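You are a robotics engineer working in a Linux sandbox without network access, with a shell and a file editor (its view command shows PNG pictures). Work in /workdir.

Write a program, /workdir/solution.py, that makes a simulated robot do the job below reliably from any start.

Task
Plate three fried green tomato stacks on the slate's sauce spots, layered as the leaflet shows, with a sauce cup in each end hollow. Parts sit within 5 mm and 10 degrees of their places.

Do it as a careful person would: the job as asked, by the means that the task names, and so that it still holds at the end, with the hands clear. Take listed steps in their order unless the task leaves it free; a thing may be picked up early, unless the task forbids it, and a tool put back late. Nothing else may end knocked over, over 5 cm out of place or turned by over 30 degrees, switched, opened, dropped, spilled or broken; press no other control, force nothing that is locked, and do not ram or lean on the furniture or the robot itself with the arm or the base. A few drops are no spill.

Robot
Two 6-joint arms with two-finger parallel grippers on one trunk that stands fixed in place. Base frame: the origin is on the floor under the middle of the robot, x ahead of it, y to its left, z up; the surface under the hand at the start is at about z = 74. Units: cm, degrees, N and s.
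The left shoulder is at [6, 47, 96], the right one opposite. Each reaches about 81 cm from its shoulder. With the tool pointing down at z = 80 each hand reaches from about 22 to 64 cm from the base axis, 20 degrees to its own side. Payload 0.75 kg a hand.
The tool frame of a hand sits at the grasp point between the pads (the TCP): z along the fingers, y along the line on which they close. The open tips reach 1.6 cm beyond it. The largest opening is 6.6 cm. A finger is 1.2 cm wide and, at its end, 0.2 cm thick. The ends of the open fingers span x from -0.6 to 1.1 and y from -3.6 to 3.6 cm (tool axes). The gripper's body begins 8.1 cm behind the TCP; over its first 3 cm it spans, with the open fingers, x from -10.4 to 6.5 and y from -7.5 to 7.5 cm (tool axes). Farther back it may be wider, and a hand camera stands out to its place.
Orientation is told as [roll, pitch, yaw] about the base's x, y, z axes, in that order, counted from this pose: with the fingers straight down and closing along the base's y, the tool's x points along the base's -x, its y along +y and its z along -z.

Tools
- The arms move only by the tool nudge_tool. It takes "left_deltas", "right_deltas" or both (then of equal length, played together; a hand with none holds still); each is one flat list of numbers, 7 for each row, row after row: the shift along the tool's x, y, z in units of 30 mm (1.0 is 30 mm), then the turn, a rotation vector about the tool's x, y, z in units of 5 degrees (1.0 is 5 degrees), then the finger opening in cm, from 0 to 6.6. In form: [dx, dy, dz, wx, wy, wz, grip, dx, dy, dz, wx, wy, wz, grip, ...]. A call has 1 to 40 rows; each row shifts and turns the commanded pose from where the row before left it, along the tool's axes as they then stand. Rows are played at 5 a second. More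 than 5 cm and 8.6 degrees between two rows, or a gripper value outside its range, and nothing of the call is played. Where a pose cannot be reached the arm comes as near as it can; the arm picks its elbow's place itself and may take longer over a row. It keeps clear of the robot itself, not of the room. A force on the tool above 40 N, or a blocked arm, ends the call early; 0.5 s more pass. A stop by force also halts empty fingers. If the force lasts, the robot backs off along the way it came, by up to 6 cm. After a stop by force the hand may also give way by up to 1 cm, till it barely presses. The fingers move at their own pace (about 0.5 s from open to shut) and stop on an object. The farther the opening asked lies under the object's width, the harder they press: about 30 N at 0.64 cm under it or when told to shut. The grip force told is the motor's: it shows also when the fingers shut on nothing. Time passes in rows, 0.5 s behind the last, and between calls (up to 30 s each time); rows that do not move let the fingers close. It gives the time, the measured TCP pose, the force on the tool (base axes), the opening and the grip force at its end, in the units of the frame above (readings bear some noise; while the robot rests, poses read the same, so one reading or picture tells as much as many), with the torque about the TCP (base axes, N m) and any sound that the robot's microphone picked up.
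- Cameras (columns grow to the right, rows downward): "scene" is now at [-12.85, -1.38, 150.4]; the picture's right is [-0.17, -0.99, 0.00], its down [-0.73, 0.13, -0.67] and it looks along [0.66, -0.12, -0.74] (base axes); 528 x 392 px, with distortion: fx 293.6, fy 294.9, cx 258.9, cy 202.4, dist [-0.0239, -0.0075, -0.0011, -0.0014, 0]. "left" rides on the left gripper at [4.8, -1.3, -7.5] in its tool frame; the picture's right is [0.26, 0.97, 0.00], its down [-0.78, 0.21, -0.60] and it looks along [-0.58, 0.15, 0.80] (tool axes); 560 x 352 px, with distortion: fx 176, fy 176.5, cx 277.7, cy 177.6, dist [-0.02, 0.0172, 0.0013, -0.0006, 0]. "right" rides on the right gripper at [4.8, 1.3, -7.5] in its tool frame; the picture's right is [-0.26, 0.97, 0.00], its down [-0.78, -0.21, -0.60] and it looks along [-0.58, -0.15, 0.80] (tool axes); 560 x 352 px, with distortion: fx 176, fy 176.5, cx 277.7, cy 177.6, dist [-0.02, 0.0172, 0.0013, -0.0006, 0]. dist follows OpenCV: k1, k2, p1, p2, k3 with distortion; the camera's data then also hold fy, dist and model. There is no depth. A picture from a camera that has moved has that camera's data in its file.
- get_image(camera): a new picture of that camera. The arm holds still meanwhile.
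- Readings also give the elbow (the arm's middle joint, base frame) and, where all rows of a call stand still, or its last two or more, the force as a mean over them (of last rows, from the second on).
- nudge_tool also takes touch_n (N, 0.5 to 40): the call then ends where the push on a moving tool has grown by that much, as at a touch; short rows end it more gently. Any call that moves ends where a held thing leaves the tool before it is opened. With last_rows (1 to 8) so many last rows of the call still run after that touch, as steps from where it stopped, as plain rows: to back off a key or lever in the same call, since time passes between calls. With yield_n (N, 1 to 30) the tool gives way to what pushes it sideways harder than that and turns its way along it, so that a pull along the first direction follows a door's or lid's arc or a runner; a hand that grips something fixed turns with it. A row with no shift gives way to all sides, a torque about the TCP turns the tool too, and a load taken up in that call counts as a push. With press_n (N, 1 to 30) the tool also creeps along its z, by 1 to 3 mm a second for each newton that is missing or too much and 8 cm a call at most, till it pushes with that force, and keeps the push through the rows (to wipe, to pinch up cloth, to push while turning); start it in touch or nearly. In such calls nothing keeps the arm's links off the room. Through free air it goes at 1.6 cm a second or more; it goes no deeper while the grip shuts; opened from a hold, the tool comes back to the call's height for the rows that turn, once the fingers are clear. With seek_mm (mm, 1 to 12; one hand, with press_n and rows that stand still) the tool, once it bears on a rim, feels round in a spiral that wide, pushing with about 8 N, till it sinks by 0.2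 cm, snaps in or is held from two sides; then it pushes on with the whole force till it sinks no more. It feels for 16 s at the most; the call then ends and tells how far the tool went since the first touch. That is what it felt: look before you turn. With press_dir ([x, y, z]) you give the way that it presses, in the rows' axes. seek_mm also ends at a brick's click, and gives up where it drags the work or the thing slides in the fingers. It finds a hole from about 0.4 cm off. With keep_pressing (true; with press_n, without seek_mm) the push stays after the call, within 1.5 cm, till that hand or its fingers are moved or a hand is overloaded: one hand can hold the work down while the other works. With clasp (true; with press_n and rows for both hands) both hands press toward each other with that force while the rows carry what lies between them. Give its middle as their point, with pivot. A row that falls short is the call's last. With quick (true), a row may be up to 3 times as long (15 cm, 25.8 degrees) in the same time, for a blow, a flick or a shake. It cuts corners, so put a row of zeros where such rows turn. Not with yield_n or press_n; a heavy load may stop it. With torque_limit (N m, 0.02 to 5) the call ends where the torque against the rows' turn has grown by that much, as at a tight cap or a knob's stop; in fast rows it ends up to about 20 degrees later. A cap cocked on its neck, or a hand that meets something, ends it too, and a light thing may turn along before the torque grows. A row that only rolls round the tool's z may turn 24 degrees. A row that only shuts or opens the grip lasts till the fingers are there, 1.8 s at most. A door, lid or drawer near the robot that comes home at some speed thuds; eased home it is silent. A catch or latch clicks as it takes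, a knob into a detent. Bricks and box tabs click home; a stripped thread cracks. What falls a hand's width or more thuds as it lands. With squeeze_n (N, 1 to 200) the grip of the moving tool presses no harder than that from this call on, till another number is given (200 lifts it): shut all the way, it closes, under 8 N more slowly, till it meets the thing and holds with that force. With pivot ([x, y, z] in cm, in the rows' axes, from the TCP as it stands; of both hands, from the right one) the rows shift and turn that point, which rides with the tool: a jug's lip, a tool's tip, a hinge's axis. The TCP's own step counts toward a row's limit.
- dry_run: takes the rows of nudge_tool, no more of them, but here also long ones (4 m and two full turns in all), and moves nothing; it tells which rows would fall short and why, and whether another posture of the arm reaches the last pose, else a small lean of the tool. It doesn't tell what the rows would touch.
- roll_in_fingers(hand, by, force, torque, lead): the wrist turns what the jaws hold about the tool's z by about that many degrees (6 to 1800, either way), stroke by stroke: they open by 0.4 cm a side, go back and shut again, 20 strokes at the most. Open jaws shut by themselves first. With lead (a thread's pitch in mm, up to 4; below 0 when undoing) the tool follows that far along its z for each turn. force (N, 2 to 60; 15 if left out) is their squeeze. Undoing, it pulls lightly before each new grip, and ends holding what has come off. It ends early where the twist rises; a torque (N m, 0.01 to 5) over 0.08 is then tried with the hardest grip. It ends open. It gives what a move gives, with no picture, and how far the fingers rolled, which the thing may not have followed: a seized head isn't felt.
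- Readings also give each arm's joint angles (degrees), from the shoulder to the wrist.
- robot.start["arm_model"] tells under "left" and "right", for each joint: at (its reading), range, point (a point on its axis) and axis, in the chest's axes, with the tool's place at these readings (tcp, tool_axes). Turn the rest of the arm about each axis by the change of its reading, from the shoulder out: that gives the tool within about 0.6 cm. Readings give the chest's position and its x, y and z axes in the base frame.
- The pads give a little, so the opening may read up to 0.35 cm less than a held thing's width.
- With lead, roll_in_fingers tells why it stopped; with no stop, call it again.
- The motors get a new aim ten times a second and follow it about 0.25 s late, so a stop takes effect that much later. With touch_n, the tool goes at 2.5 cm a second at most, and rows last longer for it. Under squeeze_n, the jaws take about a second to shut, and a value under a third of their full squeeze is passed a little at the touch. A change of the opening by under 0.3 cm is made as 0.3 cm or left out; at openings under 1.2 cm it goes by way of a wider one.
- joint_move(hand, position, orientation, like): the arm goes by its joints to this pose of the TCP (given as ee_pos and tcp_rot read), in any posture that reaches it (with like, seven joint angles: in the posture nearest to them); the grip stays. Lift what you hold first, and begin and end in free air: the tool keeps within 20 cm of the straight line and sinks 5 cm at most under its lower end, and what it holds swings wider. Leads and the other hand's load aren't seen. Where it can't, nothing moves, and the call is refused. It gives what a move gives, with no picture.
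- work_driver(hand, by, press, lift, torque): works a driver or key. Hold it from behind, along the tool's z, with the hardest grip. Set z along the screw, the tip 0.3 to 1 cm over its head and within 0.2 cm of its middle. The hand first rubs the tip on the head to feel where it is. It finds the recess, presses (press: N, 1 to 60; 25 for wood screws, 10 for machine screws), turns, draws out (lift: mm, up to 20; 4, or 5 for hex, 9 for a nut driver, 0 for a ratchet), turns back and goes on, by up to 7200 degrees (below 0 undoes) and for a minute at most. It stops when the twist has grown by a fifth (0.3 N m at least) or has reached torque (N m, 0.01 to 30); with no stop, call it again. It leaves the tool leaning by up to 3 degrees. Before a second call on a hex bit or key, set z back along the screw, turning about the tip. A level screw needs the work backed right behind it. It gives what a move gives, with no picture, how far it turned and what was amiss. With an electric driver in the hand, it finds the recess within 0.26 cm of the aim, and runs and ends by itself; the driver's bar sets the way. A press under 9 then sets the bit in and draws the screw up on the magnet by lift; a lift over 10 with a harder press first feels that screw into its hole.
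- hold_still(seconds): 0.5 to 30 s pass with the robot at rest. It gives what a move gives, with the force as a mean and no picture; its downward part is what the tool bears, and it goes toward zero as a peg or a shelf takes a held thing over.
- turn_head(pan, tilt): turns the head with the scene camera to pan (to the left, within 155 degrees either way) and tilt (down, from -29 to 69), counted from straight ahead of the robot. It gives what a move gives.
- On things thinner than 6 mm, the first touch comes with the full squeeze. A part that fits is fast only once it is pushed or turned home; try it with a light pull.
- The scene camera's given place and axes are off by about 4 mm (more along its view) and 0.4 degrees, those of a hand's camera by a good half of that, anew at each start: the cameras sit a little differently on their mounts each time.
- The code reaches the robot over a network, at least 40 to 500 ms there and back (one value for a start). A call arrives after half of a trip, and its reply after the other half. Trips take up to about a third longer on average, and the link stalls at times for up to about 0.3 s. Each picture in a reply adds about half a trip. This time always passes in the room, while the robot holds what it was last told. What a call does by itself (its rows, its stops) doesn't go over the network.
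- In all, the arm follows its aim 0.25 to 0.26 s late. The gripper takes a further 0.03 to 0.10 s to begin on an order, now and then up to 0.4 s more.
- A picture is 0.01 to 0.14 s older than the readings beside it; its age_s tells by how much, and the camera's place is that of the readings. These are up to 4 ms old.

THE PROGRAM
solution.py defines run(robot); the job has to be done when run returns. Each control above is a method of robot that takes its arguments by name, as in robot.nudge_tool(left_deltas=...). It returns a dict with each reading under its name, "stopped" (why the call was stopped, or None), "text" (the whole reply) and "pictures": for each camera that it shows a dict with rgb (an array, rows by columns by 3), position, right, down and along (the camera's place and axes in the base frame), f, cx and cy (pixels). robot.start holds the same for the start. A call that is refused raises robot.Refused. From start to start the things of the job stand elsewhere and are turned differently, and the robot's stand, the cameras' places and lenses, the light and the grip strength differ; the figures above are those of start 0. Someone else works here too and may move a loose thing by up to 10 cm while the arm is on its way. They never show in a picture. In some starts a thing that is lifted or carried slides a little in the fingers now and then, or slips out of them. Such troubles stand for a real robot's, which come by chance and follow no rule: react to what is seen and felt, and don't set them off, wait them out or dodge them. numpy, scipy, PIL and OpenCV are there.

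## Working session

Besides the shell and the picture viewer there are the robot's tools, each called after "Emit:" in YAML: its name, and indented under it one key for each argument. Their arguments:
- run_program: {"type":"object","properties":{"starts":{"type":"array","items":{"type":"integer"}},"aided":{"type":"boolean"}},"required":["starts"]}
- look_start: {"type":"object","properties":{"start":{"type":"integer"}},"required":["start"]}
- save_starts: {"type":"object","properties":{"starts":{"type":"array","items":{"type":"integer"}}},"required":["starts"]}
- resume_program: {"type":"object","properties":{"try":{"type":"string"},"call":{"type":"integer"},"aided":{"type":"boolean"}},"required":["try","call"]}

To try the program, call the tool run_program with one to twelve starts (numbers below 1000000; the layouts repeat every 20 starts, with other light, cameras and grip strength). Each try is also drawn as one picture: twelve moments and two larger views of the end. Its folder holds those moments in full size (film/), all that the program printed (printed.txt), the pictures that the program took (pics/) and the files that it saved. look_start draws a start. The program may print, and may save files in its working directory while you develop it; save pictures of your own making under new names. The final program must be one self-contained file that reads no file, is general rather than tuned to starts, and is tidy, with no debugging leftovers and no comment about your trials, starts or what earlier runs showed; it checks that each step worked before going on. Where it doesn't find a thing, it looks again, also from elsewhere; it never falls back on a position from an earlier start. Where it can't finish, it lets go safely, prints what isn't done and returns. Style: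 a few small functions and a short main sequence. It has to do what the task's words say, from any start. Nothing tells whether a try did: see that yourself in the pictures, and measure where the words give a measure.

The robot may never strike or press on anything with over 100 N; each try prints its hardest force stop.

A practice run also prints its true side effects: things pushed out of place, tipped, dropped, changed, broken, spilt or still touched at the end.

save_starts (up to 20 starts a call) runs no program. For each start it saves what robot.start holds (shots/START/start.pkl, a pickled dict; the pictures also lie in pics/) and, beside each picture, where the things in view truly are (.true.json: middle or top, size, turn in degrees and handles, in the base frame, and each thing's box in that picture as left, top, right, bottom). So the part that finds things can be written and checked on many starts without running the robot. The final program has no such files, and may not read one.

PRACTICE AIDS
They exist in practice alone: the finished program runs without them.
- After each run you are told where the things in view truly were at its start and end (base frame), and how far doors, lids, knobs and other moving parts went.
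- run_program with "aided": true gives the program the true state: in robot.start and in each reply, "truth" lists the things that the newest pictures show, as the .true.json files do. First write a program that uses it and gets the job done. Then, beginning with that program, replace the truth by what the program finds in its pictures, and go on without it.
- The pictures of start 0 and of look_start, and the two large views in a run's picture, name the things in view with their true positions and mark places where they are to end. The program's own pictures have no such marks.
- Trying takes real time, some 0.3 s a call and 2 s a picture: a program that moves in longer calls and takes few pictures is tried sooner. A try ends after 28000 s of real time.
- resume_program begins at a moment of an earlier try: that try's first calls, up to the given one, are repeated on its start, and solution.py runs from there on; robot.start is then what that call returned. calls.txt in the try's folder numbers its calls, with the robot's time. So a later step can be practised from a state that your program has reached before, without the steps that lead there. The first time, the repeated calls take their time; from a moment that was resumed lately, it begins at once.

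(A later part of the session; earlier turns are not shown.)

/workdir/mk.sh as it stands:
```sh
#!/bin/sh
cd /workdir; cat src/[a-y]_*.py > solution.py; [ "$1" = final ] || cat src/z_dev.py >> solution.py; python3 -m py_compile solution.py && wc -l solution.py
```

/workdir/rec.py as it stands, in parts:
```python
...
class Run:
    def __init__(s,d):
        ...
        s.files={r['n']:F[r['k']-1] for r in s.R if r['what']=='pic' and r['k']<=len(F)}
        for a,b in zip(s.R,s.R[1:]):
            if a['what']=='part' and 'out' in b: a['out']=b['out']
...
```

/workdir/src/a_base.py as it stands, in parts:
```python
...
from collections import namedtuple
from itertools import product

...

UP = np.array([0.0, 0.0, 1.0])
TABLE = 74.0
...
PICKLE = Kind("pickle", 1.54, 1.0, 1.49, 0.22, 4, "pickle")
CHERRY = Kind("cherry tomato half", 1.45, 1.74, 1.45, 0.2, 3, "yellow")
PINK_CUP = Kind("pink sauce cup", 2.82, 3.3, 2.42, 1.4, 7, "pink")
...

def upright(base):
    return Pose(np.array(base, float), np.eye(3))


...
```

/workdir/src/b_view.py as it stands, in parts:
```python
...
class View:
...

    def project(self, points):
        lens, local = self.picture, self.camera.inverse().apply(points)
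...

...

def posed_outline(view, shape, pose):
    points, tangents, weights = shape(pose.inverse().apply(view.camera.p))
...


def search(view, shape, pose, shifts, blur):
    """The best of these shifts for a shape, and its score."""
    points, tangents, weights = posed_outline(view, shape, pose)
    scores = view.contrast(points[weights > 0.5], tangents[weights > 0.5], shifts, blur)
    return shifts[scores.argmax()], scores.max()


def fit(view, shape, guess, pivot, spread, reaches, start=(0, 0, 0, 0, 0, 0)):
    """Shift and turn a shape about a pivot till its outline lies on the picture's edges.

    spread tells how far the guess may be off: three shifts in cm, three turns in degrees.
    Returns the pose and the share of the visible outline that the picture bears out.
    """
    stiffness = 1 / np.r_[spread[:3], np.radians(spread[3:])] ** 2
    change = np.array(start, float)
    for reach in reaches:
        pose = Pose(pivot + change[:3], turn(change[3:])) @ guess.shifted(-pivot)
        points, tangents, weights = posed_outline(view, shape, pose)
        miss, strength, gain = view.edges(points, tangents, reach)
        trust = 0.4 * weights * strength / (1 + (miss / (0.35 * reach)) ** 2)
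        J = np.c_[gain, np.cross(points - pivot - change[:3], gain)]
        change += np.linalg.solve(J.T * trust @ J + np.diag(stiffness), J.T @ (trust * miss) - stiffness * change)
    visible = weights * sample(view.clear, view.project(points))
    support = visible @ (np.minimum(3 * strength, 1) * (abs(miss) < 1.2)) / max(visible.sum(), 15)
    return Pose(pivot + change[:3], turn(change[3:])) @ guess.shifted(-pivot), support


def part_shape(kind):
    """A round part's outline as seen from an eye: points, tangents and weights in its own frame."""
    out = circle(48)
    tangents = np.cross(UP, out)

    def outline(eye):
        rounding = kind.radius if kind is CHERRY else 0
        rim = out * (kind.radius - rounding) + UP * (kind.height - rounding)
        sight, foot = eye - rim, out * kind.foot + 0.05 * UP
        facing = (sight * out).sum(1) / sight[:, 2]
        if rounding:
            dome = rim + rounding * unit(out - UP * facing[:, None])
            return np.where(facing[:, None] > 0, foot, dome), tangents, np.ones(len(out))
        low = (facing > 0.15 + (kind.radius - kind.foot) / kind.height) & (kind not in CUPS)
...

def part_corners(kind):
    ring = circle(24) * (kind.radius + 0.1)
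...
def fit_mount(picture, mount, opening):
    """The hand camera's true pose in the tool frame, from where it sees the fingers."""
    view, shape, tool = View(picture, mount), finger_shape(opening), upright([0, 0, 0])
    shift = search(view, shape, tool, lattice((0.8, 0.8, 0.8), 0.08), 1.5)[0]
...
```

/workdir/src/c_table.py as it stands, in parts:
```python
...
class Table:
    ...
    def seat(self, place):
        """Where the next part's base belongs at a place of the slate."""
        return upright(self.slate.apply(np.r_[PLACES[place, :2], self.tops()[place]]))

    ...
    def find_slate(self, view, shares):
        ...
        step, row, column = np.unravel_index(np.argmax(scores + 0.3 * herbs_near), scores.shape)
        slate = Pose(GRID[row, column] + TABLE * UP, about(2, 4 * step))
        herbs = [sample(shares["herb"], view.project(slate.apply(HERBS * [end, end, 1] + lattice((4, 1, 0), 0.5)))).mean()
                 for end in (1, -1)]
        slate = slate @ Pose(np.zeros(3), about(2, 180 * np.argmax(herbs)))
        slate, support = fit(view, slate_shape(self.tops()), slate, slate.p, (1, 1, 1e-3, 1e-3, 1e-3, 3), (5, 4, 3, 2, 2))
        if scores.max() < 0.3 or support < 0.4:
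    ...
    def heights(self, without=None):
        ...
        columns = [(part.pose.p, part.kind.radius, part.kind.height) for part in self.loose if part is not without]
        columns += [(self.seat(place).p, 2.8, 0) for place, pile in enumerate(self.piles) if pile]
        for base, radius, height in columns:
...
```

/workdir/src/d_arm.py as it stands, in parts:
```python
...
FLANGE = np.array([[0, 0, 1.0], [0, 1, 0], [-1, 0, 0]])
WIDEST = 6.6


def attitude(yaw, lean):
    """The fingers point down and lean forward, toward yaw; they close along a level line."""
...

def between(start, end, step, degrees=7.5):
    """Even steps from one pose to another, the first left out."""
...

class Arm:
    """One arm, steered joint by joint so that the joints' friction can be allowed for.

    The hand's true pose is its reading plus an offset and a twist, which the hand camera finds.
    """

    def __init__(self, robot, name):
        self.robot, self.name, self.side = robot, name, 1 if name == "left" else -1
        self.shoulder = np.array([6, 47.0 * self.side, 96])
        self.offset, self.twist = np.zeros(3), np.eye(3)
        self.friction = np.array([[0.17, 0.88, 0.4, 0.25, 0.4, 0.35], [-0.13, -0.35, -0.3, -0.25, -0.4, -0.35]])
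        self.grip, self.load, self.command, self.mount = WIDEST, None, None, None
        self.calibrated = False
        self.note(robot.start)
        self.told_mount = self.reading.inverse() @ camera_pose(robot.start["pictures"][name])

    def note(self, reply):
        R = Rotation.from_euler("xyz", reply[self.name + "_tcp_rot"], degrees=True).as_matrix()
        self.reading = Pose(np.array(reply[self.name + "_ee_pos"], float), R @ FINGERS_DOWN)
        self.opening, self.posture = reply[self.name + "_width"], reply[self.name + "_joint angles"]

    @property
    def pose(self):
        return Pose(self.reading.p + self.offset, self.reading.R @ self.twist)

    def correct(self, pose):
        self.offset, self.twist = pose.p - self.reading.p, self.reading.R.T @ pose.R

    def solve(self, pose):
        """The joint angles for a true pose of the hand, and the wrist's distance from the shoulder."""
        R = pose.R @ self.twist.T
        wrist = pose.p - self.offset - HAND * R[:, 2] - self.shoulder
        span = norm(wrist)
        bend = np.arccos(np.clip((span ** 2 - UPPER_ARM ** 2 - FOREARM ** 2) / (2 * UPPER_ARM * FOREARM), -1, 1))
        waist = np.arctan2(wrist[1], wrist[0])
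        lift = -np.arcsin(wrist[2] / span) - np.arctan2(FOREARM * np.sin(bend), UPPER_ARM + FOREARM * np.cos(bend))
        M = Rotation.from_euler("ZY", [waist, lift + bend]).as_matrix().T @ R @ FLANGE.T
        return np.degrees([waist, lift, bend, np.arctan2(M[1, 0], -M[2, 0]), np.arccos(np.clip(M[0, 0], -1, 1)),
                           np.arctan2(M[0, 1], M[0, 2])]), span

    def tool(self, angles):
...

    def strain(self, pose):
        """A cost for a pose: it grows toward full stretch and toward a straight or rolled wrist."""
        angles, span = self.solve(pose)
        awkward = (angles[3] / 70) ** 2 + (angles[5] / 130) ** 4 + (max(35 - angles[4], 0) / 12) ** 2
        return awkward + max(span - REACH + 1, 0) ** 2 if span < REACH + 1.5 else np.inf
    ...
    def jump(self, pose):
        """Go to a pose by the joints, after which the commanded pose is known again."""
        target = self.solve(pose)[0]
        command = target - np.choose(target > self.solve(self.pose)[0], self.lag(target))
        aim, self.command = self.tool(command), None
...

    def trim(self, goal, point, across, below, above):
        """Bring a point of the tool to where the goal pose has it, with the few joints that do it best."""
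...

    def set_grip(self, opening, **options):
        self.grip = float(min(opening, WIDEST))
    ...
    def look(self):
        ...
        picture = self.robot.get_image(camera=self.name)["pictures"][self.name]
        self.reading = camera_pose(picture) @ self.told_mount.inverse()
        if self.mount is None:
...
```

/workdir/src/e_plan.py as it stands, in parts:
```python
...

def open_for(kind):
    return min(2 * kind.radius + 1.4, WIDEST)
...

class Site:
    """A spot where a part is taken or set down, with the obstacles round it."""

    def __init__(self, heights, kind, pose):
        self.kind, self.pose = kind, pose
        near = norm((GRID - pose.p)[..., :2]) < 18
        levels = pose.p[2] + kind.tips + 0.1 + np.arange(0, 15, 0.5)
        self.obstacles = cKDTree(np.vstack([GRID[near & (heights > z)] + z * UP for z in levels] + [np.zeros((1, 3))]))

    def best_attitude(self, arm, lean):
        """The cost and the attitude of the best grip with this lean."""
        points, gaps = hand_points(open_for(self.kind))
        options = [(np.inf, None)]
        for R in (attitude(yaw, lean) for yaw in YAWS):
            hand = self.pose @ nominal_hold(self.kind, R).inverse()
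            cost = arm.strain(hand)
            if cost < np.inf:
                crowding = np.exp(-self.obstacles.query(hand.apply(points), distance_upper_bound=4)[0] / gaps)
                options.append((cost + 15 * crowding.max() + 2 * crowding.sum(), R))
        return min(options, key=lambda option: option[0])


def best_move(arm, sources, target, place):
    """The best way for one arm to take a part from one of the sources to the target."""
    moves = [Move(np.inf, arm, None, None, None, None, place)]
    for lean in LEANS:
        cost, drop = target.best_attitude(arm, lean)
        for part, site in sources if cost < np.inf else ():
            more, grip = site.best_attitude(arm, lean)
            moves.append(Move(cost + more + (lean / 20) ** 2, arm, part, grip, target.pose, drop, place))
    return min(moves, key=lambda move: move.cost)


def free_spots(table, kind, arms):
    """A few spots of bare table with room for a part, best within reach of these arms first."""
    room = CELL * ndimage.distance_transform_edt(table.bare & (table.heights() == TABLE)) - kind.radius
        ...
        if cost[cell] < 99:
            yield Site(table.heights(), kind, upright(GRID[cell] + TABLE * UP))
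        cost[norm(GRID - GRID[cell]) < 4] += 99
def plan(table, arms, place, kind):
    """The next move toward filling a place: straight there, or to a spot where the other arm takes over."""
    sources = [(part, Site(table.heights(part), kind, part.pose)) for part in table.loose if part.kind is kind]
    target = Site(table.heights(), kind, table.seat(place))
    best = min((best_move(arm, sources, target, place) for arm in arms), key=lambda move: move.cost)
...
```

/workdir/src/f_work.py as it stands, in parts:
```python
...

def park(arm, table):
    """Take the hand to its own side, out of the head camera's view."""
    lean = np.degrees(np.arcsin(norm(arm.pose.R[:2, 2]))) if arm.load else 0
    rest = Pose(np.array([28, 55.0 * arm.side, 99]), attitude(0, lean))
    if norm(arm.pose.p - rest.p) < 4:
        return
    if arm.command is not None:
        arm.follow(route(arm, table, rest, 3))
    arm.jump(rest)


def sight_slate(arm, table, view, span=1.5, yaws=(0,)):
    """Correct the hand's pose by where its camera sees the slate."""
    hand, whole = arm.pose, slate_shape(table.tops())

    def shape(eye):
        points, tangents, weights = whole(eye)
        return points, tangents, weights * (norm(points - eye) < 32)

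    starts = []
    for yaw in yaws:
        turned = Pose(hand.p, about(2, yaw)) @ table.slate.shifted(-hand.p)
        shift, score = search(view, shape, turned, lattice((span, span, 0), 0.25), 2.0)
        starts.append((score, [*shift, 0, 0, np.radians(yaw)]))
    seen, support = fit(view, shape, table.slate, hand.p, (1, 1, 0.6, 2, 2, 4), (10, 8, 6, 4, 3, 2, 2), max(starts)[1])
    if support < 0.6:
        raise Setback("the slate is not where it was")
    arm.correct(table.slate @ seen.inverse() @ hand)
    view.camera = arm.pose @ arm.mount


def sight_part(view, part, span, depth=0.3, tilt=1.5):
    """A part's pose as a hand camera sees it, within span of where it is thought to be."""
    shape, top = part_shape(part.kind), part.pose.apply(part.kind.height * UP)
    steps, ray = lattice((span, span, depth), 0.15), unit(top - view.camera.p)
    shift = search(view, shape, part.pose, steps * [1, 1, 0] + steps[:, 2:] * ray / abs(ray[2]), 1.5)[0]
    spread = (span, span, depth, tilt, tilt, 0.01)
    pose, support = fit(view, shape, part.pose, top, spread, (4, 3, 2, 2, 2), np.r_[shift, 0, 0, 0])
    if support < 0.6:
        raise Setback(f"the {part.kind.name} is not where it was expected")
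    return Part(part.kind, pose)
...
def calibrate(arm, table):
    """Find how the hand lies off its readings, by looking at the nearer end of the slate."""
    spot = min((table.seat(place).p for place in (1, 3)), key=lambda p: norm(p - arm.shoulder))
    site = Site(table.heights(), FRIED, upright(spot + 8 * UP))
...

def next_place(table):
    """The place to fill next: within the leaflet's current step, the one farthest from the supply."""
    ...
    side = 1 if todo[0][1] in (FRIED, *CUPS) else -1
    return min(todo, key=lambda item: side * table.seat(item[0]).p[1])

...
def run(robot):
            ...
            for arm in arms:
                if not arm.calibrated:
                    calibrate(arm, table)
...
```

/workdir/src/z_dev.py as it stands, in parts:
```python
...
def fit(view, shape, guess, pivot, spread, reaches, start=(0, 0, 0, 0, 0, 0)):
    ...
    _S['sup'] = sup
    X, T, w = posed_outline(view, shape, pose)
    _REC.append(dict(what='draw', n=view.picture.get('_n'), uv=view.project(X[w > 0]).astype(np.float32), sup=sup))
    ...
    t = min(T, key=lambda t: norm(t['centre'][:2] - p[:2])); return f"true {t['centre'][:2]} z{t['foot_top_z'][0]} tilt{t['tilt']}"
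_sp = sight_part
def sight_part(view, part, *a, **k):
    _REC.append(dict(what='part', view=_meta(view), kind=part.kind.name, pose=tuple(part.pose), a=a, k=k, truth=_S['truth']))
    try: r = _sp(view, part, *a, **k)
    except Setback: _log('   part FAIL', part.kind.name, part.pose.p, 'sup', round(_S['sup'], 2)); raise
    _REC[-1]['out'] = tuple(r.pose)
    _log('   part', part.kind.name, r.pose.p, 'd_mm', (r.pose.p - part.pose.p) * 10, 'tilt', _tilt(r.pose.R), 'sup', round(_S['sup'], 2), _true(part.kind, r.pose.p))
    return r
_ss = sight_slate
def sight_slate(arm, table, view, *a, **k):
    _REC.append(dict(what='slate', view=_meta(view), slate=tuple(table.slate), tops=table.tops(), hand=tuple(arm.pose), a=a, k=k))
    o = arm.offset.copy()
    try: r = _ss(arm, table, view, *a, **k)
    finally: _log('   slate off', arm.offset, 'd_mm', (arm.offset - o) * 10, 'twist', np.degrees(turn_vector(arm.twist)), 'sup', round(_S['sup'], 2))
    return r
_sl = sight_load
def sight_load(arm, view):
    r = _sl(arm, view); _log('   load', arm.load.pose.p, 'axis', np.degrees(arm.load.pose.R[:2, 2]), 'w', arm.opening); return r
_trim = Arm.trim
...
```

View /workdir/v/z.png

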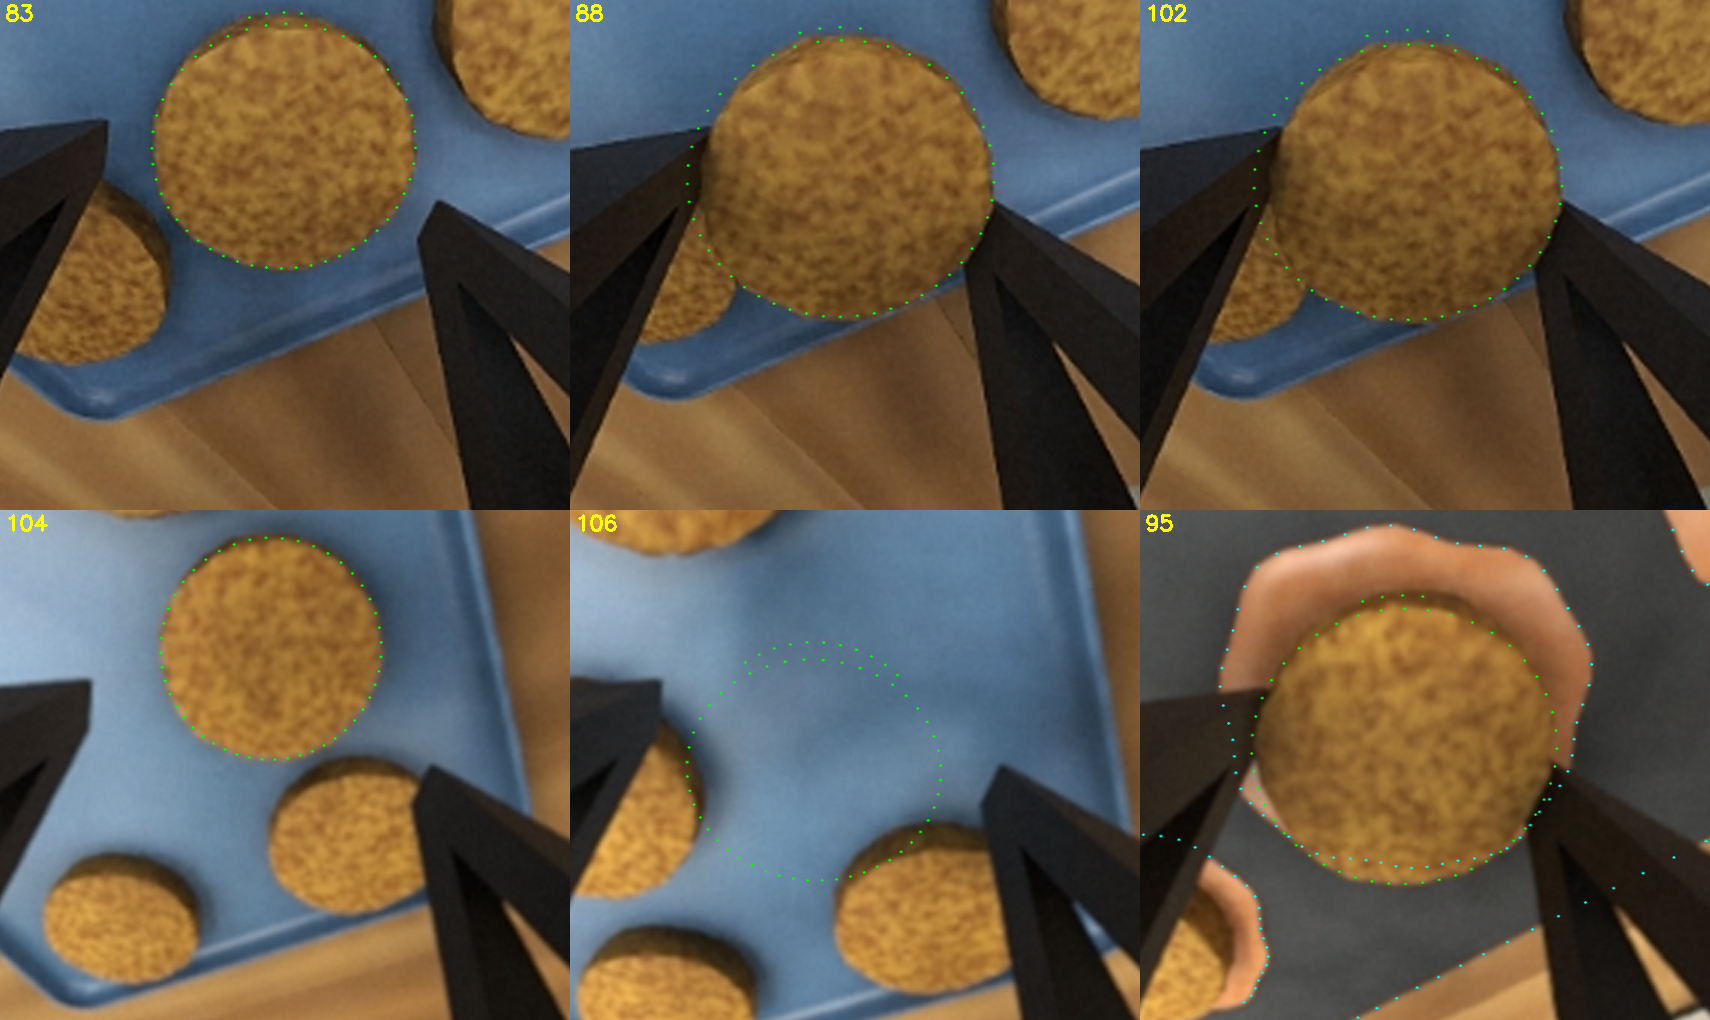

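```bash
cd /workdir && python3 - <<'E'
def sub(p,pairs):
    s=open(p).read()
    for a,b in pairs:
        if isinstance(a,tuple):
            i=s.index(a[0]);j=s.index(a[1],i) if a[1] else len(s);s=s[:i]+b+s[j:]
        else:
            assert a in s,(p,a);s=s.replace(a,b)
    open(p,'w').write(s)
open('ed.py','w').write('''def sub(p,pairs):
    p='/workdir/src/'+p;s=open(p).read()
    for a,b in pairs:
        if isinstance(a,tuple):
            i=s.index(a[0]);j=s.index(a[1],i) if a[1] else len(s);s=s[:i]+b+s[j:]
        else:
            assert a in s,(p,a);s=s.replace(a,b)
    open(p,'w').write(s)
''')
from ed import sub
sub('a_base.py',[('from itertools import product','from copy import copy\nfrom itertools import product'),
(', 4, "',', 2.5, "'),('0.2, 3, "yellow"','0.2, 2.5, "yellow"'),('1.4, 7,','1.4, 5,'),
('''def upright(base):
    return Pose(np.array(base, float), np.eye(3))
''','''def upright(base, yaw=0):
    return Pose(np.array(base, float), about(2, yaw))


def mismatch(goal, pose, point):
    """The shift of a point and the turn that take a pose to the goal."""
    return np.r_[goal.apply(point) - pose.apply(point), turn_vector(goal.R @ pose.R.T)]
'''),('UP = np.array([0.0, 0.0, 1.0])','ORIGIN, UP = np.zeros(3), np.array([0.0, 0.0, 1.0])')])
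sub('b_view.py',[
('''    def project(self, points):''','''    def within(self, frame):
        """The same view, for points that are given in another frame."""
        view = copy(self)
        view.camera = frame.inverse() @ self.camera
        return view

    def project(self, points):'''),
(('def posed_outline','def part_corners'),'''def search(view, shape, pose, shifts, blur):
    """The best of these shifts of a shape along its own axes, and its score."""
    view = view.within(pose)
    points, tangents, weights = shape(view.camera.p)
    scores = view.contrast(points[weights > 0.5], tangents[weights > 0.5], shifts, blur)
    return shifts[scores.argmax()], scores.max()


def fit(view, shape, guess, pivot, spread, reaches, start=(0, 0, 0, 0, 0, 0)):
    """Shift and turn a shape about a pivot till its outline lies on the picture's edges.

    spread tells how far the guess may be off along its own axes: three shifts, three turns in degrees.
    Returns the pose and the share of the visible outline that the picture bears out.
    """
    view, change = view.within(guess), np.array(start, float)
    stiffness = 1 / np.r_[spread[:3], np.radians(spread[3:])] ** 2
    for reach in reaches:
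        pose = Pose(pivot + change[:3], turn(change[3:])) @ upright(-pivot)
        points, tangents, weights = shape(pose.inverse().apply(view.camera.p))
        points = pose.apply(points)
        miss, strength, gain = view.edges(points, tangents @ pose.R.T, reach)
        trust = 0.4 * weights * strength / (1 + (miss / (0.35 * reach)) ** 2)
        J = np.c_[gain, np.cross(points - pivot - change[:3], gain)]
        change += np.linalg.solve(J.T * trust @ J + np.diag(stiffness), J.T @ (trust * miss) - stiffness * change)
    visible = weights * sample(view.clear, view.project(points))
    support = visible @ (np.minimum(3 * strength, 1) * (abs(miss) < 1.2)) / max(visible.sum(), 15)
    return guess @ Pose(pivot + change[:3], turn(change[3:])) @ upright(-pivot), support


def part_shape(kind, squash=1.0):
    """A round part's outline as seen from an eye: points, tangents and weights in its own frame.

    Fingers squash a soft part along its y, and it bulges along its x.
    """
    out, stretch = circle(48), np.array([squash ** -0.7, squash, 1])
    tangents = unit(np.cross(UP, out) * stretch)

    def outline(eye):
        rounding = kind.radius if kind is CHERRY else 0
        rim = out * (kind.radius - rounding) + UP * (kind.height - rounding)
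        sight, foot = eye / stretch - rim, out * kind.foot + 0.05 * UP
        facing = (sight * out).sum(1) / sight[:, 2]
        if rounding:
            dome = rim + rounding * unit(out - UP * facing[:, None])
            return np.where(facing[:, None] > 0, foot, dome) * stretch, tangents, np.ones(len(out))
        low = (facing > 0.15 + (kind.radius - kind.foot) / kind.height) & (kind not in CUPS)
        return np.vstack([rim, foot[low]]) * stretch, np.vstack([tangents, tangents[low]]), np.ones(len(out) + low.sum())
    return outline


'''),('upright([0, 0, 0])','upright(ORIGIN)')])
sub('c_table.py',[('fit(view, slate_shape(self.tops()), slate, slate.p,','fit(view, slate_shape(self.tops()), slate, ORIGIN,'),
('slate @ Pose(np.zeros(3), about(2, 180 * np.argmax(herbs)))','slate @ upright(ORIGIN, 180 * np.argmax(herbs))'),
('Pose(GRID[row, column] + TABLE * UP, about(2, 4 * step))','upright(GRID[row, column] + TABLE * UP, 4 * step)')])
sub('d_arm.py',[
(('def attitude','def between'),''),
(('class Arm','    def strain'),'''class Arm:
    """One arm, steered joint by joint so that the joints' friction can be allowed for.

    The readings are off by errors of the joints' zeros and by a shift, which the hand camera finds.
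    """

    def __init__(self, robot, name):
        self.robot, self.name, self.side = robot, name, 1 if name == "left" else -1
        self.shoulder = np.array([6, 47.0 * self.side, 96])
        self.errors, self.doubt = np.zeros(9), np.diag(ERROR_SPREAD ** 2)
        self.friction = np.array([[0.17, 0.88, 0.4, 0.25, 0.4, 0.35], [-0.13, -0.35, -0.3, -0.25, -0.4, -0.35]])
        self.grip, self.load, self.command, self.mount = WIDEST, None, None, None
        reading = self.note(robot.start)
        self.told_mount = reading.inverse() @ camera_pose(robot.start["pictures"][name])

    def note(self, reply):
        R = Rotation.from_euler("xyz", reply[self.name + "_tcp_rot"], degrees=True).as_matrix()
        reading = Pose(np.array(reply[self.name + "_ee_pos"], float), R @ FINGERS_DOWN)
        self.angles = self.joints(reading)[0]
        self.opening, self.posture = reply[self.name + "_width"], reply[self.name + "_joint angles"]
        return reading

    def tool(self, angles):
        """The pose that is read at these joint angles."""
        upper = about(2, angles[0]) @ about(1, angles[1])
        fore = upper @ about(1, angles[2])
        hand = fore @ Rotation.from_euler("XYX", angles[3:], degrees=True).as_matrix()
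        return Pose(self.shoulder + UPPER_ARM * upper[:, 0] + FOREARM * fore[:, 0] + HAND * hand[:, 0], hand @ FLANGE)

    def joints(self, reading):
        """The joint angles at which a pose is read, and the wrist's distance from the shoulder."""
        wrist = reading.p - HAND * reading.R[:, 2] - self.shoulder
        span = norm(wrist)
        bend = np.arccos(np.clip((span ** 2 - UPPER_ARM ** 2 - FOREARM ** 2) / (2 * UPPER_ARM * FOREARM), -1, 1))
        waist = np.arctan2(wrist[1], wrist[0])
        lift = -np.arcsin(wrist[2] / span) - np.arctan2(FOREARM * np.sin(bend), UPPER_ARM + FOREARM * np.cos(bend))
        M = Rotation.from_euler("ZY", [waist, lift + bend]).as_matrix().T @ reading.R @ FLANGE.T
        return np.degrees([waist, lift, bend, np.arctan2(M[1, 0], -M[2, 0]), np.arccos(np.clip(M[0, 0], -1, 1)),
                           np.arctan2(M[0, 1], M[0, 2])]), span

    @property
    def pose(self):
        """The hand's true pose."""
        return self.tool(self.angles + self.errors[:6]).shifted(self.errors[6:])

    def solve(self, pose):
        return self.joints(pose.shifted(-self.errors[6:]))[0] - self.errors[:6]

    def jacobian(self, point):
        """How a point of the tool shifts and the tool turns with a degree of each joint."""
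        angles = self.angles + self.errors[:6]
        return 10 * np.array([mismatch(self.tool(angles + 0.1 * e), self.tool(angles), point) for e in np.eye(6)]).T

    def correct(self, pose):
        """Bring the errors into line with a sighted pose of the hand (a Kalman step)."""
        self.doubt += np.diag(0.15 * ERROR_SPREAD) ** 2
        J = np.c_[self.jacobian(ORIGIN), np.eye(6, 3)]
        gain = self.doubt @ J.T @ np.linalg.inv(J @ self.doubt @ J.T + np.diag([1e-5] * 3 + [1e-6] * 3))
        self.doubt -= gain @ J @ self.doubt
        for _ in range(2):
            self.errors += gain @ mismatch(pose, self.pose, ORIGIN)

'''),
('        angles, span = self.solve(pose)\n','        angles, span = self.joints(pose)\n'),
('self.solve(self.pose)[0]','self.angles'),('self.solve(pose)[0]','self.solve(pose)'),
(('    def trim','    def set_grip'),'''    def trim(self, goal, point, across, below, above, attempts=4):
        """Bring a point of the tool to where the goal pose has it, with the few joints that do it best."""
        weights = np.array([1, 1, 1, 3, 3, 1])
        for _ in range(attempts):
            miss = weights * mismatch(goal, self.pose, point)
            if norm(miss[:2]) < across and -above < miss[2] < below:
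                break
            J, options = weights[:, None] * self.jacobian(point), []
            for used in map(np.array, list(product((0, 1), repeat=6))[1:]):
                turns = np.linalg.lstsq(J * used, miss, rcond=None)[0] * used
                scatter = used * np.where(turns < 0, [0.2, 0.4, 0.25, 0.2, 0.2, 0.2], 0.2)
                options.append((norm(J @ turns - miss) ** 2 + norm(J[:3].T) ** 2 @ scatter ** 2, turns))
            self.drive([self.angles + min(options, key=lambda option: option[0])[1]])

'''),
('self.reading = camera_pose(picture) @ self.told_mount.inverse()','self.angles = self.joints(camera_pose(picture) @ self.told_mount.inverse())[0]'),
('WIDEST = 6.6\n','WIDEST = 6.6\nERROR_SPREAD = np.array([1, 1, 1, 2, 2, 2, 0.5, 0.5, 0.2])\n'),
])
sub('e_plan.py',[
(('Move = ','def open_for'),'''Move = namedtuple("Move", "cost arm part hold grip seat place")


def nominal_hold(kind, lean):
    """A gripped part's pose in the frame of the hand. The fingers lean along the part's x."""
    R = (about(1, -lean) @ FINGERS_DOWN).T
    up, point = R[:, 2], np.array([0.4, 0, 1.6 - 0.8 * kind.tips])
    return Pose(point - (kind.tips + (point - FINGER_CORNERS[1]) @ up) * up, R)


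'''),
(('class Site','def free_spots'),'''class Site:
    """A spot where a part is taken or set down, with the obstacles round it."""

    def __init__(self, heights, kind, base):
        self.kind, self.base = kind, base
        near = norm((GRID - base)[..., :2]) < 18
        levels = base[2] + kind.tips + 0.1 + np.arange(0, 15, 0.5)
        self.obstacles = cKDTree(np.vstack([GRID[near & (heights > z)] + z * UP for z in levels] + [ORIGIN]))

    def best_pose(self, arm, hold):
        """The cost of the best yaw for a hand with this hold, and the part's pose with that yaw."""
        points, gaps = hand_points(open_for(self.kind))
        options = [(np.inf, None)]
        for pose in (upright(self.base, yaw) for yaw in YAWS):
            hand = pose @ hold.inverse()
            cost = arm.strain(hand)
            if cost < np.inf:
                crowding = np.exp(-self.obstacles.query(hand.apply(points), distance_upper_bound=4)[0] / gaps)
                options.append((cost + 15 * crowding.max() + 2 * crowding.sum(), pose))
        return min(options, key=lambda option: option[0])


def best_move(arm, sources, target, place):
    """The best way for one arm to take a part from one of the sources to the target."""
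    moves = [Move(np.inf, arm, None, None, None, None, place)]
    for lean in LEANS:
        hold = nominal_hold(target.kind, lean)
        cost, seat = target.best_pose(arm, hold)
        for part, site in sources if cost < np.inf else ():
            more, grip = site.best_pose(arm, hold)
            moves.append(Move(cost + more + (lean / 20) ** 2, arm, part, hold, grip, seat, place))
    return min(moves, key=lambda move: move.cost)


'''),
('upright(GRID[cell] + TABLE * UP))','GRID[cell] + TABLE * UP)'),
('kind, part.pose)) for','kind, part.pose.p)) for'),('kind, table.seat(place))','kind, table.seat(place))'),
('table.seat(place).p','table.seat(place)'),
])
sub('c_table.py',[('return upright(self.slate.apply(np.r_[PLACES[place, :2], self.tops()[place]]))','return self.slate.apply(np.r_[PLACES[place, :2], self.tops()[place]])'),('self.seat(place).p','self.seat(place)')])
sub('f_work.py',[
(('def park','def next_place'),'''def park(arm, table):
    """Take the hand to its own side, out of the head camera's view."""
    base = np.array([28, 55.0 * arm.side, 97])
    rest = upright(base) @ (arm.load.pose if arm.load else nominal_hold(FRIED, 0)).inverse()
    if norm(arm.pose.p - rest.p) < 4:
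        return
    if arm.command is not None:
        arm.follow(route(arm, table, rest, 3))
    arm.jump(rest)


def sight_slate(arm, table, view, span=1.5, yaws=(0,)):
    """Correct the hand's pose by where its camera sees the slate."""
    hand, whole = arm.pose, slate_shape(table.tops())
    pivot, starts = table.slate.inverse().apply(hand.p), []

    def shape(eye):
        points, tangents, weights = whole(eye)
        return points, tangents, weights * (norm(points - eye) < 32)

    for yaw in yaws:
        turned = table.slate @ upright(pivot, yaw) @ upright(-pivot)
        shift, score = search(view, shape, turned, lattice((span, span, 0), 0.25), 2.0)
        starts.append((score, [*shift, 0, 0, np.radians(yaw)]))
    seen, support = fit(view, shape, table.slate, pivot, (1, 1, 0.6, 2, 2, 4), (10, 8, 6, 4, 3, 2, 2), max(starts)[1])
    if support < 0.6:
        raise Setback("the slate is not where it was")
    arm.correct(table.slate @ seen.inverse() @ hand)
    view.camera = arm.pose @ arm.mount


def sight_part(view, kind, guess, spread, squash=1.0):
    """A part's pose as a hand camera sees it, within three distances and two tilts of a guess."""
    shape, top = part_shape(kind, squash), kind.height * UP
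    steps, ray = lattice(spread[:3], 0.15), unit(top - view.within(guess).camera.p)
    shift = search(view, shape, guess, steps * [1, 1, 0] + steps[:, 2:] * ray / abs(ray[2]), 1.5)[0]
    pose, support = fit(view, shape, guess, top, (*spread, 0.01), (4, 3, 2, 2, 2), np.r_[shift, 0, 0, 0])
    if support < 0.6:
        raise Setback(f"the {kind.name} is not where it was expected")
    return pose


def sight_load(arm, view):
    """Check that the part is still held, measure how it sits in the fingers, and mask it."""
    kind, hold = arm.load
    if arm.opening < 1.5 * kind.radius:
        raise Setback(f"the {kind.name} is not in the fingers")
    squash = min((arm.opening + 0.05) / (2 * kind.radius), 1)
    seen = sight_part(view, kind, arm.pose @ hold, (0.45, 0.1, 0.3, 1, 2.5), squash)
    arm.load = Part(kind, arm.pose.inverse() @ seen)
    view.cover(seen.apply(part_corners(kind)))


def calibrate(arm, table):
    """Find how the hand lies off its readings, by looking at the nearer end of the slate."""
    spot = min((table.seat(place) for place in (1, 3)), key=lambda p: norm(p - arm.shoulder))
    site = Site(table.heights(), FRIED, spot + 8 * UP)
    holds = [nominal_hold(FRIED, lean) for lean in LEANS[1:]]
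    _, pose, hold = min(((*site.best_pose(arm, hold), hold) for hold in holds), key=lambda option: option[0])
    arm.follow(route(arm, table, pose @ hold.inverse(), 5))
    sight_slate(arm, table, arm.look(), 3, range(-9, 10, 3))


def pick(arm, table, kind, pose, hold):
    """Close in on a part by sight, grip it gently and lift it."""
    clear = kind.height - kind.tips
    arm.grip = open_for(kind)
    arm.follow(route(arm, table, pose.shifted((clear + 4) * UP) @ hold.inverse(), 3))
    pose = pose._replace(p=sight_part(arm.look(), kind, pose, (2.5, 2.5, 0.45, 1.5, 1.5)).p)
    for _ in range(3):
        arm.go(pose.shifted((clear + 0.8) * UP) @ hold.inverse())
        pose = pose._replace(p=sight_part(arm.look(), kind, pose, (0.9, 0.9, 0.3, 1.5, 1.5)).p)
        goal = pose @ hold.inverse()
        if norm((goal.p - arm.pose.p)[:2]) < 0.8:
            break
    arm.trim(goal.shifted((clear + 0.5) * UP), hold.p, 0.15, 0.3, 0.6)
    arm.go(goal.shifted(0.1 * UP), 0.7)
    arm.trim(goal, hold.p, 0.2, 0.15, 0.2, 2)
    held = arm.pose.inverse() @ pose
    if norm(held.p - hold.p) > 0.6 * clear:
        raise Setback(f"the fingers do not get round the {kind.name}")
    arm.load = Part(kind, Pose(held.p * [1, 0, 1], hold.R))
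    arm.set_grip(0, squeeze_n=kind.squeeze)
    arm.go(arm.pose.shifted((clear + 1.5) * UP))
    sight_load(arm, arm.look())


def put(arm, table, seat, on_slate):
    """Carry the part over its seat, lower it by sight and let go. Returns its pose."""
    kind = arm.load.kind
    arm.follow(route(arm, table, seat.shifted(2.2 * UP) @ arm.load.pose.inverse(), 1.8))
    for attempt in range(8):
        view = arm.look()
        sight_load(arm, view)
        if on_slate:
            sight_slate(arm, table, view)
        goal, base = seat.shifted(LET_GO * UP) @ arm.load.pose.inverse(), arm.load.pose.p
        miss, slack = arm.pose.apply(base) - seat.p, 0.15 + 0.02 * attempt if on_slate else 1
        if norm(miss[:2]) < slack and miss[2] < LET_GO + 0.15:
            let_go(arm)
            return seat.shifted(miss * [1, 1, 0])
        if norm(miss[:2]) > 0.5 + slack or miss[2] > 1.3:
            arm.go(goal.shifted(0.6 * UP))
        else:
            arm.trim(goal.shifted(0.3 * UP), base, 0.7 * slack, 0.25, 0.5)
            arm.trim(goal, base, 0.8 * slack, 0.15, 0.12, 3)
    raise Setback(f"the {kind.name} does not get to its place")


LET_GO = 0.1


def let_go(arm):
    kind, arm.load = arm.load.kind, None
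    arm.set_grip(open_for(kind))
    arm.go(arm.pose.shifted((kind.height - kind.tips + 1.5) * UP))


def check(arm, table, place, kind, pose):
    """Look at a part on the slate; returns its pose."""
    table.piles[place].append(kind)
    view = arm.look()
    try:
        sight_slate(arm, table, view)
    finally:
        table.piles[place].pop()
    return pose._replace(p=sight_part(view, kind, pose, (0.9, 0.9, 0.15, 1.5, 1.5)).p)


def carry_out(move, table):
    arm, kind, pose = move.arm, move.part.kind, move.grip
    table.loose = [other for other in table.loose if other is not move.part]
    for attempt in range(3):
        pick(arm, table, kind, pose, move.hold)
        pose = put(arm, table, move.seat, move.place is not None)
        if move.place is None:
            table.relays.append(pose.p)
            table.last_seen[kind] = [other.pose.p for other in table.loose if other.kind is kind] + [pose.p]
            return
        pose = check(arm, table, move.place, kind, pose)
        if norm((pose.p - move.seat.p)[:2]) < 0.3 + 0.05 * attempt:
            break
    table.piles[move.place].append(kind)


'''),('table.seat(item[0]).p[1]','table.seat(item[0])[1]'),('if not arm.calibrated:','if not arm.errors.any():')])
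sub('z_dev.py',[
('X, T, w = posed_outline(view, shape, pose)','X, T, w = shape(pose.inverse().apply(view.camera.p)); X = pose.apply(X)'),
(('_sp = sight_part','_look = Table.look'),'''_sp = sight_part
def sight_part(view, kind, guess, spread, *a):
    rec = dict(what='part', view=_meta(view), kind=kind.name, pose=tuple(guess), spread=spread, a=a, truth=_S['truth']); _REC.append(rec)
    try: r = _sp(view, kind, guess, spread, *a)
    except Setback: _log('   part FAIL', kind.name, guess.p, 'sup', round(_S['sup'], 2), _true(kind, guess.p)); raise
    rec['out'] = tuple(r)
    _log('   part', kind.name[:6], r.p, 'd_mm', np.round((r.p - guess.p) * 10, 1), 'tilt', np.round(_tilt(r.R), 1), 'sup', round(_S['sup'], 2), _true(kind, r.p))
    return r
_ss = sight_slate
def sight_slate(arm, table, view, *a, **k):
    rec = dict(what='slate', view=_meta(view), slate=tuple(table.slate), tops=table.tops(), hand=tuple(arm.pose), a=a, k=k, q=arm.angles); _REC.append(rec)
    o = arm.pose
    try: r = _ss(arm, table, view, *a, **k)
    finally: rec['out'] = tuple(arm.pose); _log('   slate d_mm', np.round(mismatch(arm.pose, o, ORIGIN) * [10, 10, 10, 57, 57, 57], 1), 'errors', np.round(arm.errors, 1), 'sup', round(_S['sup'], 2))
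    return r
_sl = sight_load
def sight_load(arm, view):
    r = _sl(arm, view); _log('   load', arm.load.pose.p, 'axis', np.round(np.degrees(arm.load.pose.R[:2, 2]), 1), 'w', arm.opening); return r
_trim = Arm.trim
def _t(self, goal, point, *a):
    n = _S['n']; e0 = (self.pose.apply(point) - goal.apply(point)) * 10; _trim(self, goal, point, *a)
    if _S['n'] > n: _log('   trim', np.round(e0, 1), '->', np.round((self.pose.apply(point) - goal.apply(point)) * 10, 1), 'calls', _S['n'] - n)
Arm.trim = _t
_drive = Arm.drive
def _d(self, targets):
    q0, c0, f0 = self.angles, self.command.copy(), self.friction.copy(); _drive(self, targets)
    _REC.append(dict(what='drive', arm=self.name, n=_S['n'], q0=q0, c0=c0, f0=f0, targets=np.array(targets), q=self.angles, c=self.command.copy(), load=bool(self.load)))
Arm.drive = _d
_sg = Arm.set_grip
def _g(self, opening, **k):
    p = self.pose.p; _sg(self, opening, **k); _log('   grip', round(opening, 1), '->', self.opening, 'moved', np.round((self.pose.p - p) * 10, 1))
Arm.set_grip = _g
_lg = let_go
def let_go(arm):
    _S['before'] = arm.pose @ arm.load.pose; _S['w'] = arm.opening; _S['R'] = arm.pose.R; return _lg(arm)
_co = carry_out
def _ang(R): return round(np.degrees(np.arctan2(R[1, 0], R[0, 0])))
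def carry_out(move, table):
    _log('MOVE', move.part.kind.name, move.arm.name, move.part.pose.p, '->', move.place, move.seat.p, 'lean', round(np.degrees(np.arcsin(norm(move.hold.R[:2, 2])))), 'yaws', _ang(move.grip.R), _ang(move.seat.R), 'cost', round(move.cost, 1))
    return _co(move, table)
_ck = check
def check(arm, table, place, kind, pose):
    r = _ck(arm, table, place, kind, pose); e = table.slate.inverse().apply(r.p)[:2] - PLACES[place, :2]; tr = ''
    T = [t for t in _S['truth'] or [] if kind.name.split()[0] in t['name']]; sl = [t for t in _S['truth'] or [] if 'slate' in t['name']]
    if T and sl:
        t = min(T, key=lambda t: norm(np.r_[t['centre'][:2], t['foot_top_z'][0]] - r.p)); tr = ((np.array(t['centre']) - sl[0]['centre']) @ about(2, sl[0]['yaw']) - PLACES[place])[:2] * 10
    seat = table.seat(place); y = _S['R'][:, 1] * [1, 1, 0]; B = np.array([np.cross(y, UP), y, UP]) * 10; f = lambda v: np.round(B @ v, 1)
    _log('CHECK', kind.name[:6], place, arm.name[0], 'lean', round(np.degrees(np.arcsin(norm(_S['R'][:2, 2])))), 'w', _S['w'], 'held', f(_S['before'].p - seat), 'end', f(r.p - seat), 'err', round(norm(e) * 10, 1), 'true', round(norm(tr), 1) if len(tr) else ''); return r
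''')])
E
sed -i "s/^        for a,b in zip(s.R,s.R\[1:\]):/        for a,b in []:/" rec.py; ./mk.sh; cat t4.py; python3 t2.py | tail -5
```

```text
1082 solution.py
from lib import *
class FR(Fake):
    def __init__(s,st): s.start=st;s.pic=st['pictures']['scene']
def ang(R): return f"{np.degrees(np.arctan2(-R[1,0],-R[0,0])):.0f}"
for s in eval(sys.argv[1]):
    st=pickle.load(open(f'shots/{s}/start.pkl','rb'));r=FR(st);t=Table(r);t.look();arms=[Arm(r,'left'),Arm(r,'right')];out=[];t0=time.time()
    t.relief[(t.relief==TABLE+1.5)&~t.bare&(abs(GRID[...,1])<45)&(GRID[...,0]>45)&(t.floor==TABLE)]=TABLE
    while t.missing():
        try:m=plan(t,arms,*next_place(t,arms))
        except Setback as e:out.append(str(e));break
        t.loose=[o for o in t.loose if o is not m.part]
        out.append(f"{m.part.kind.name[:3]}{m.arm.name[0].upper()}{m.place if m.place is not None else tuple(int(v) for v in m.seat.p[:2])}:{np.degrees(np.arccos(-m.grip[2,2])):.0f}/{ang(m.grip)}/{ang(m.drop)}={m.cost:.0f}")
        if m.place is None:t.relays.append(m.seat.p);t.loose.append(Part(m.part.kind,m.seat))
        else:t.piles[m.place].append(m.part.kind)
        if len(out)>35:break
    print(s,len(out),round(time.time()-t0),*out)
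39 17 [ 1.81 -0.1 ] 0.1 err 0.37 1.23 [('fried tomato', array([56., 31., 74.]))] cups 9.1 0.6
0 [186.82 134.87  82.89] 0 [187.66 134.99  82.99] 
9 [158.5  116.39  72.16] 9 [155.62 114.4   71.06] 
11 [241.02 181.25 108.42] 11 [245.1  184.72 111.09] 
8 [189.96 154.75 101.79] 8 [186.82 152.   100.  ] 
```

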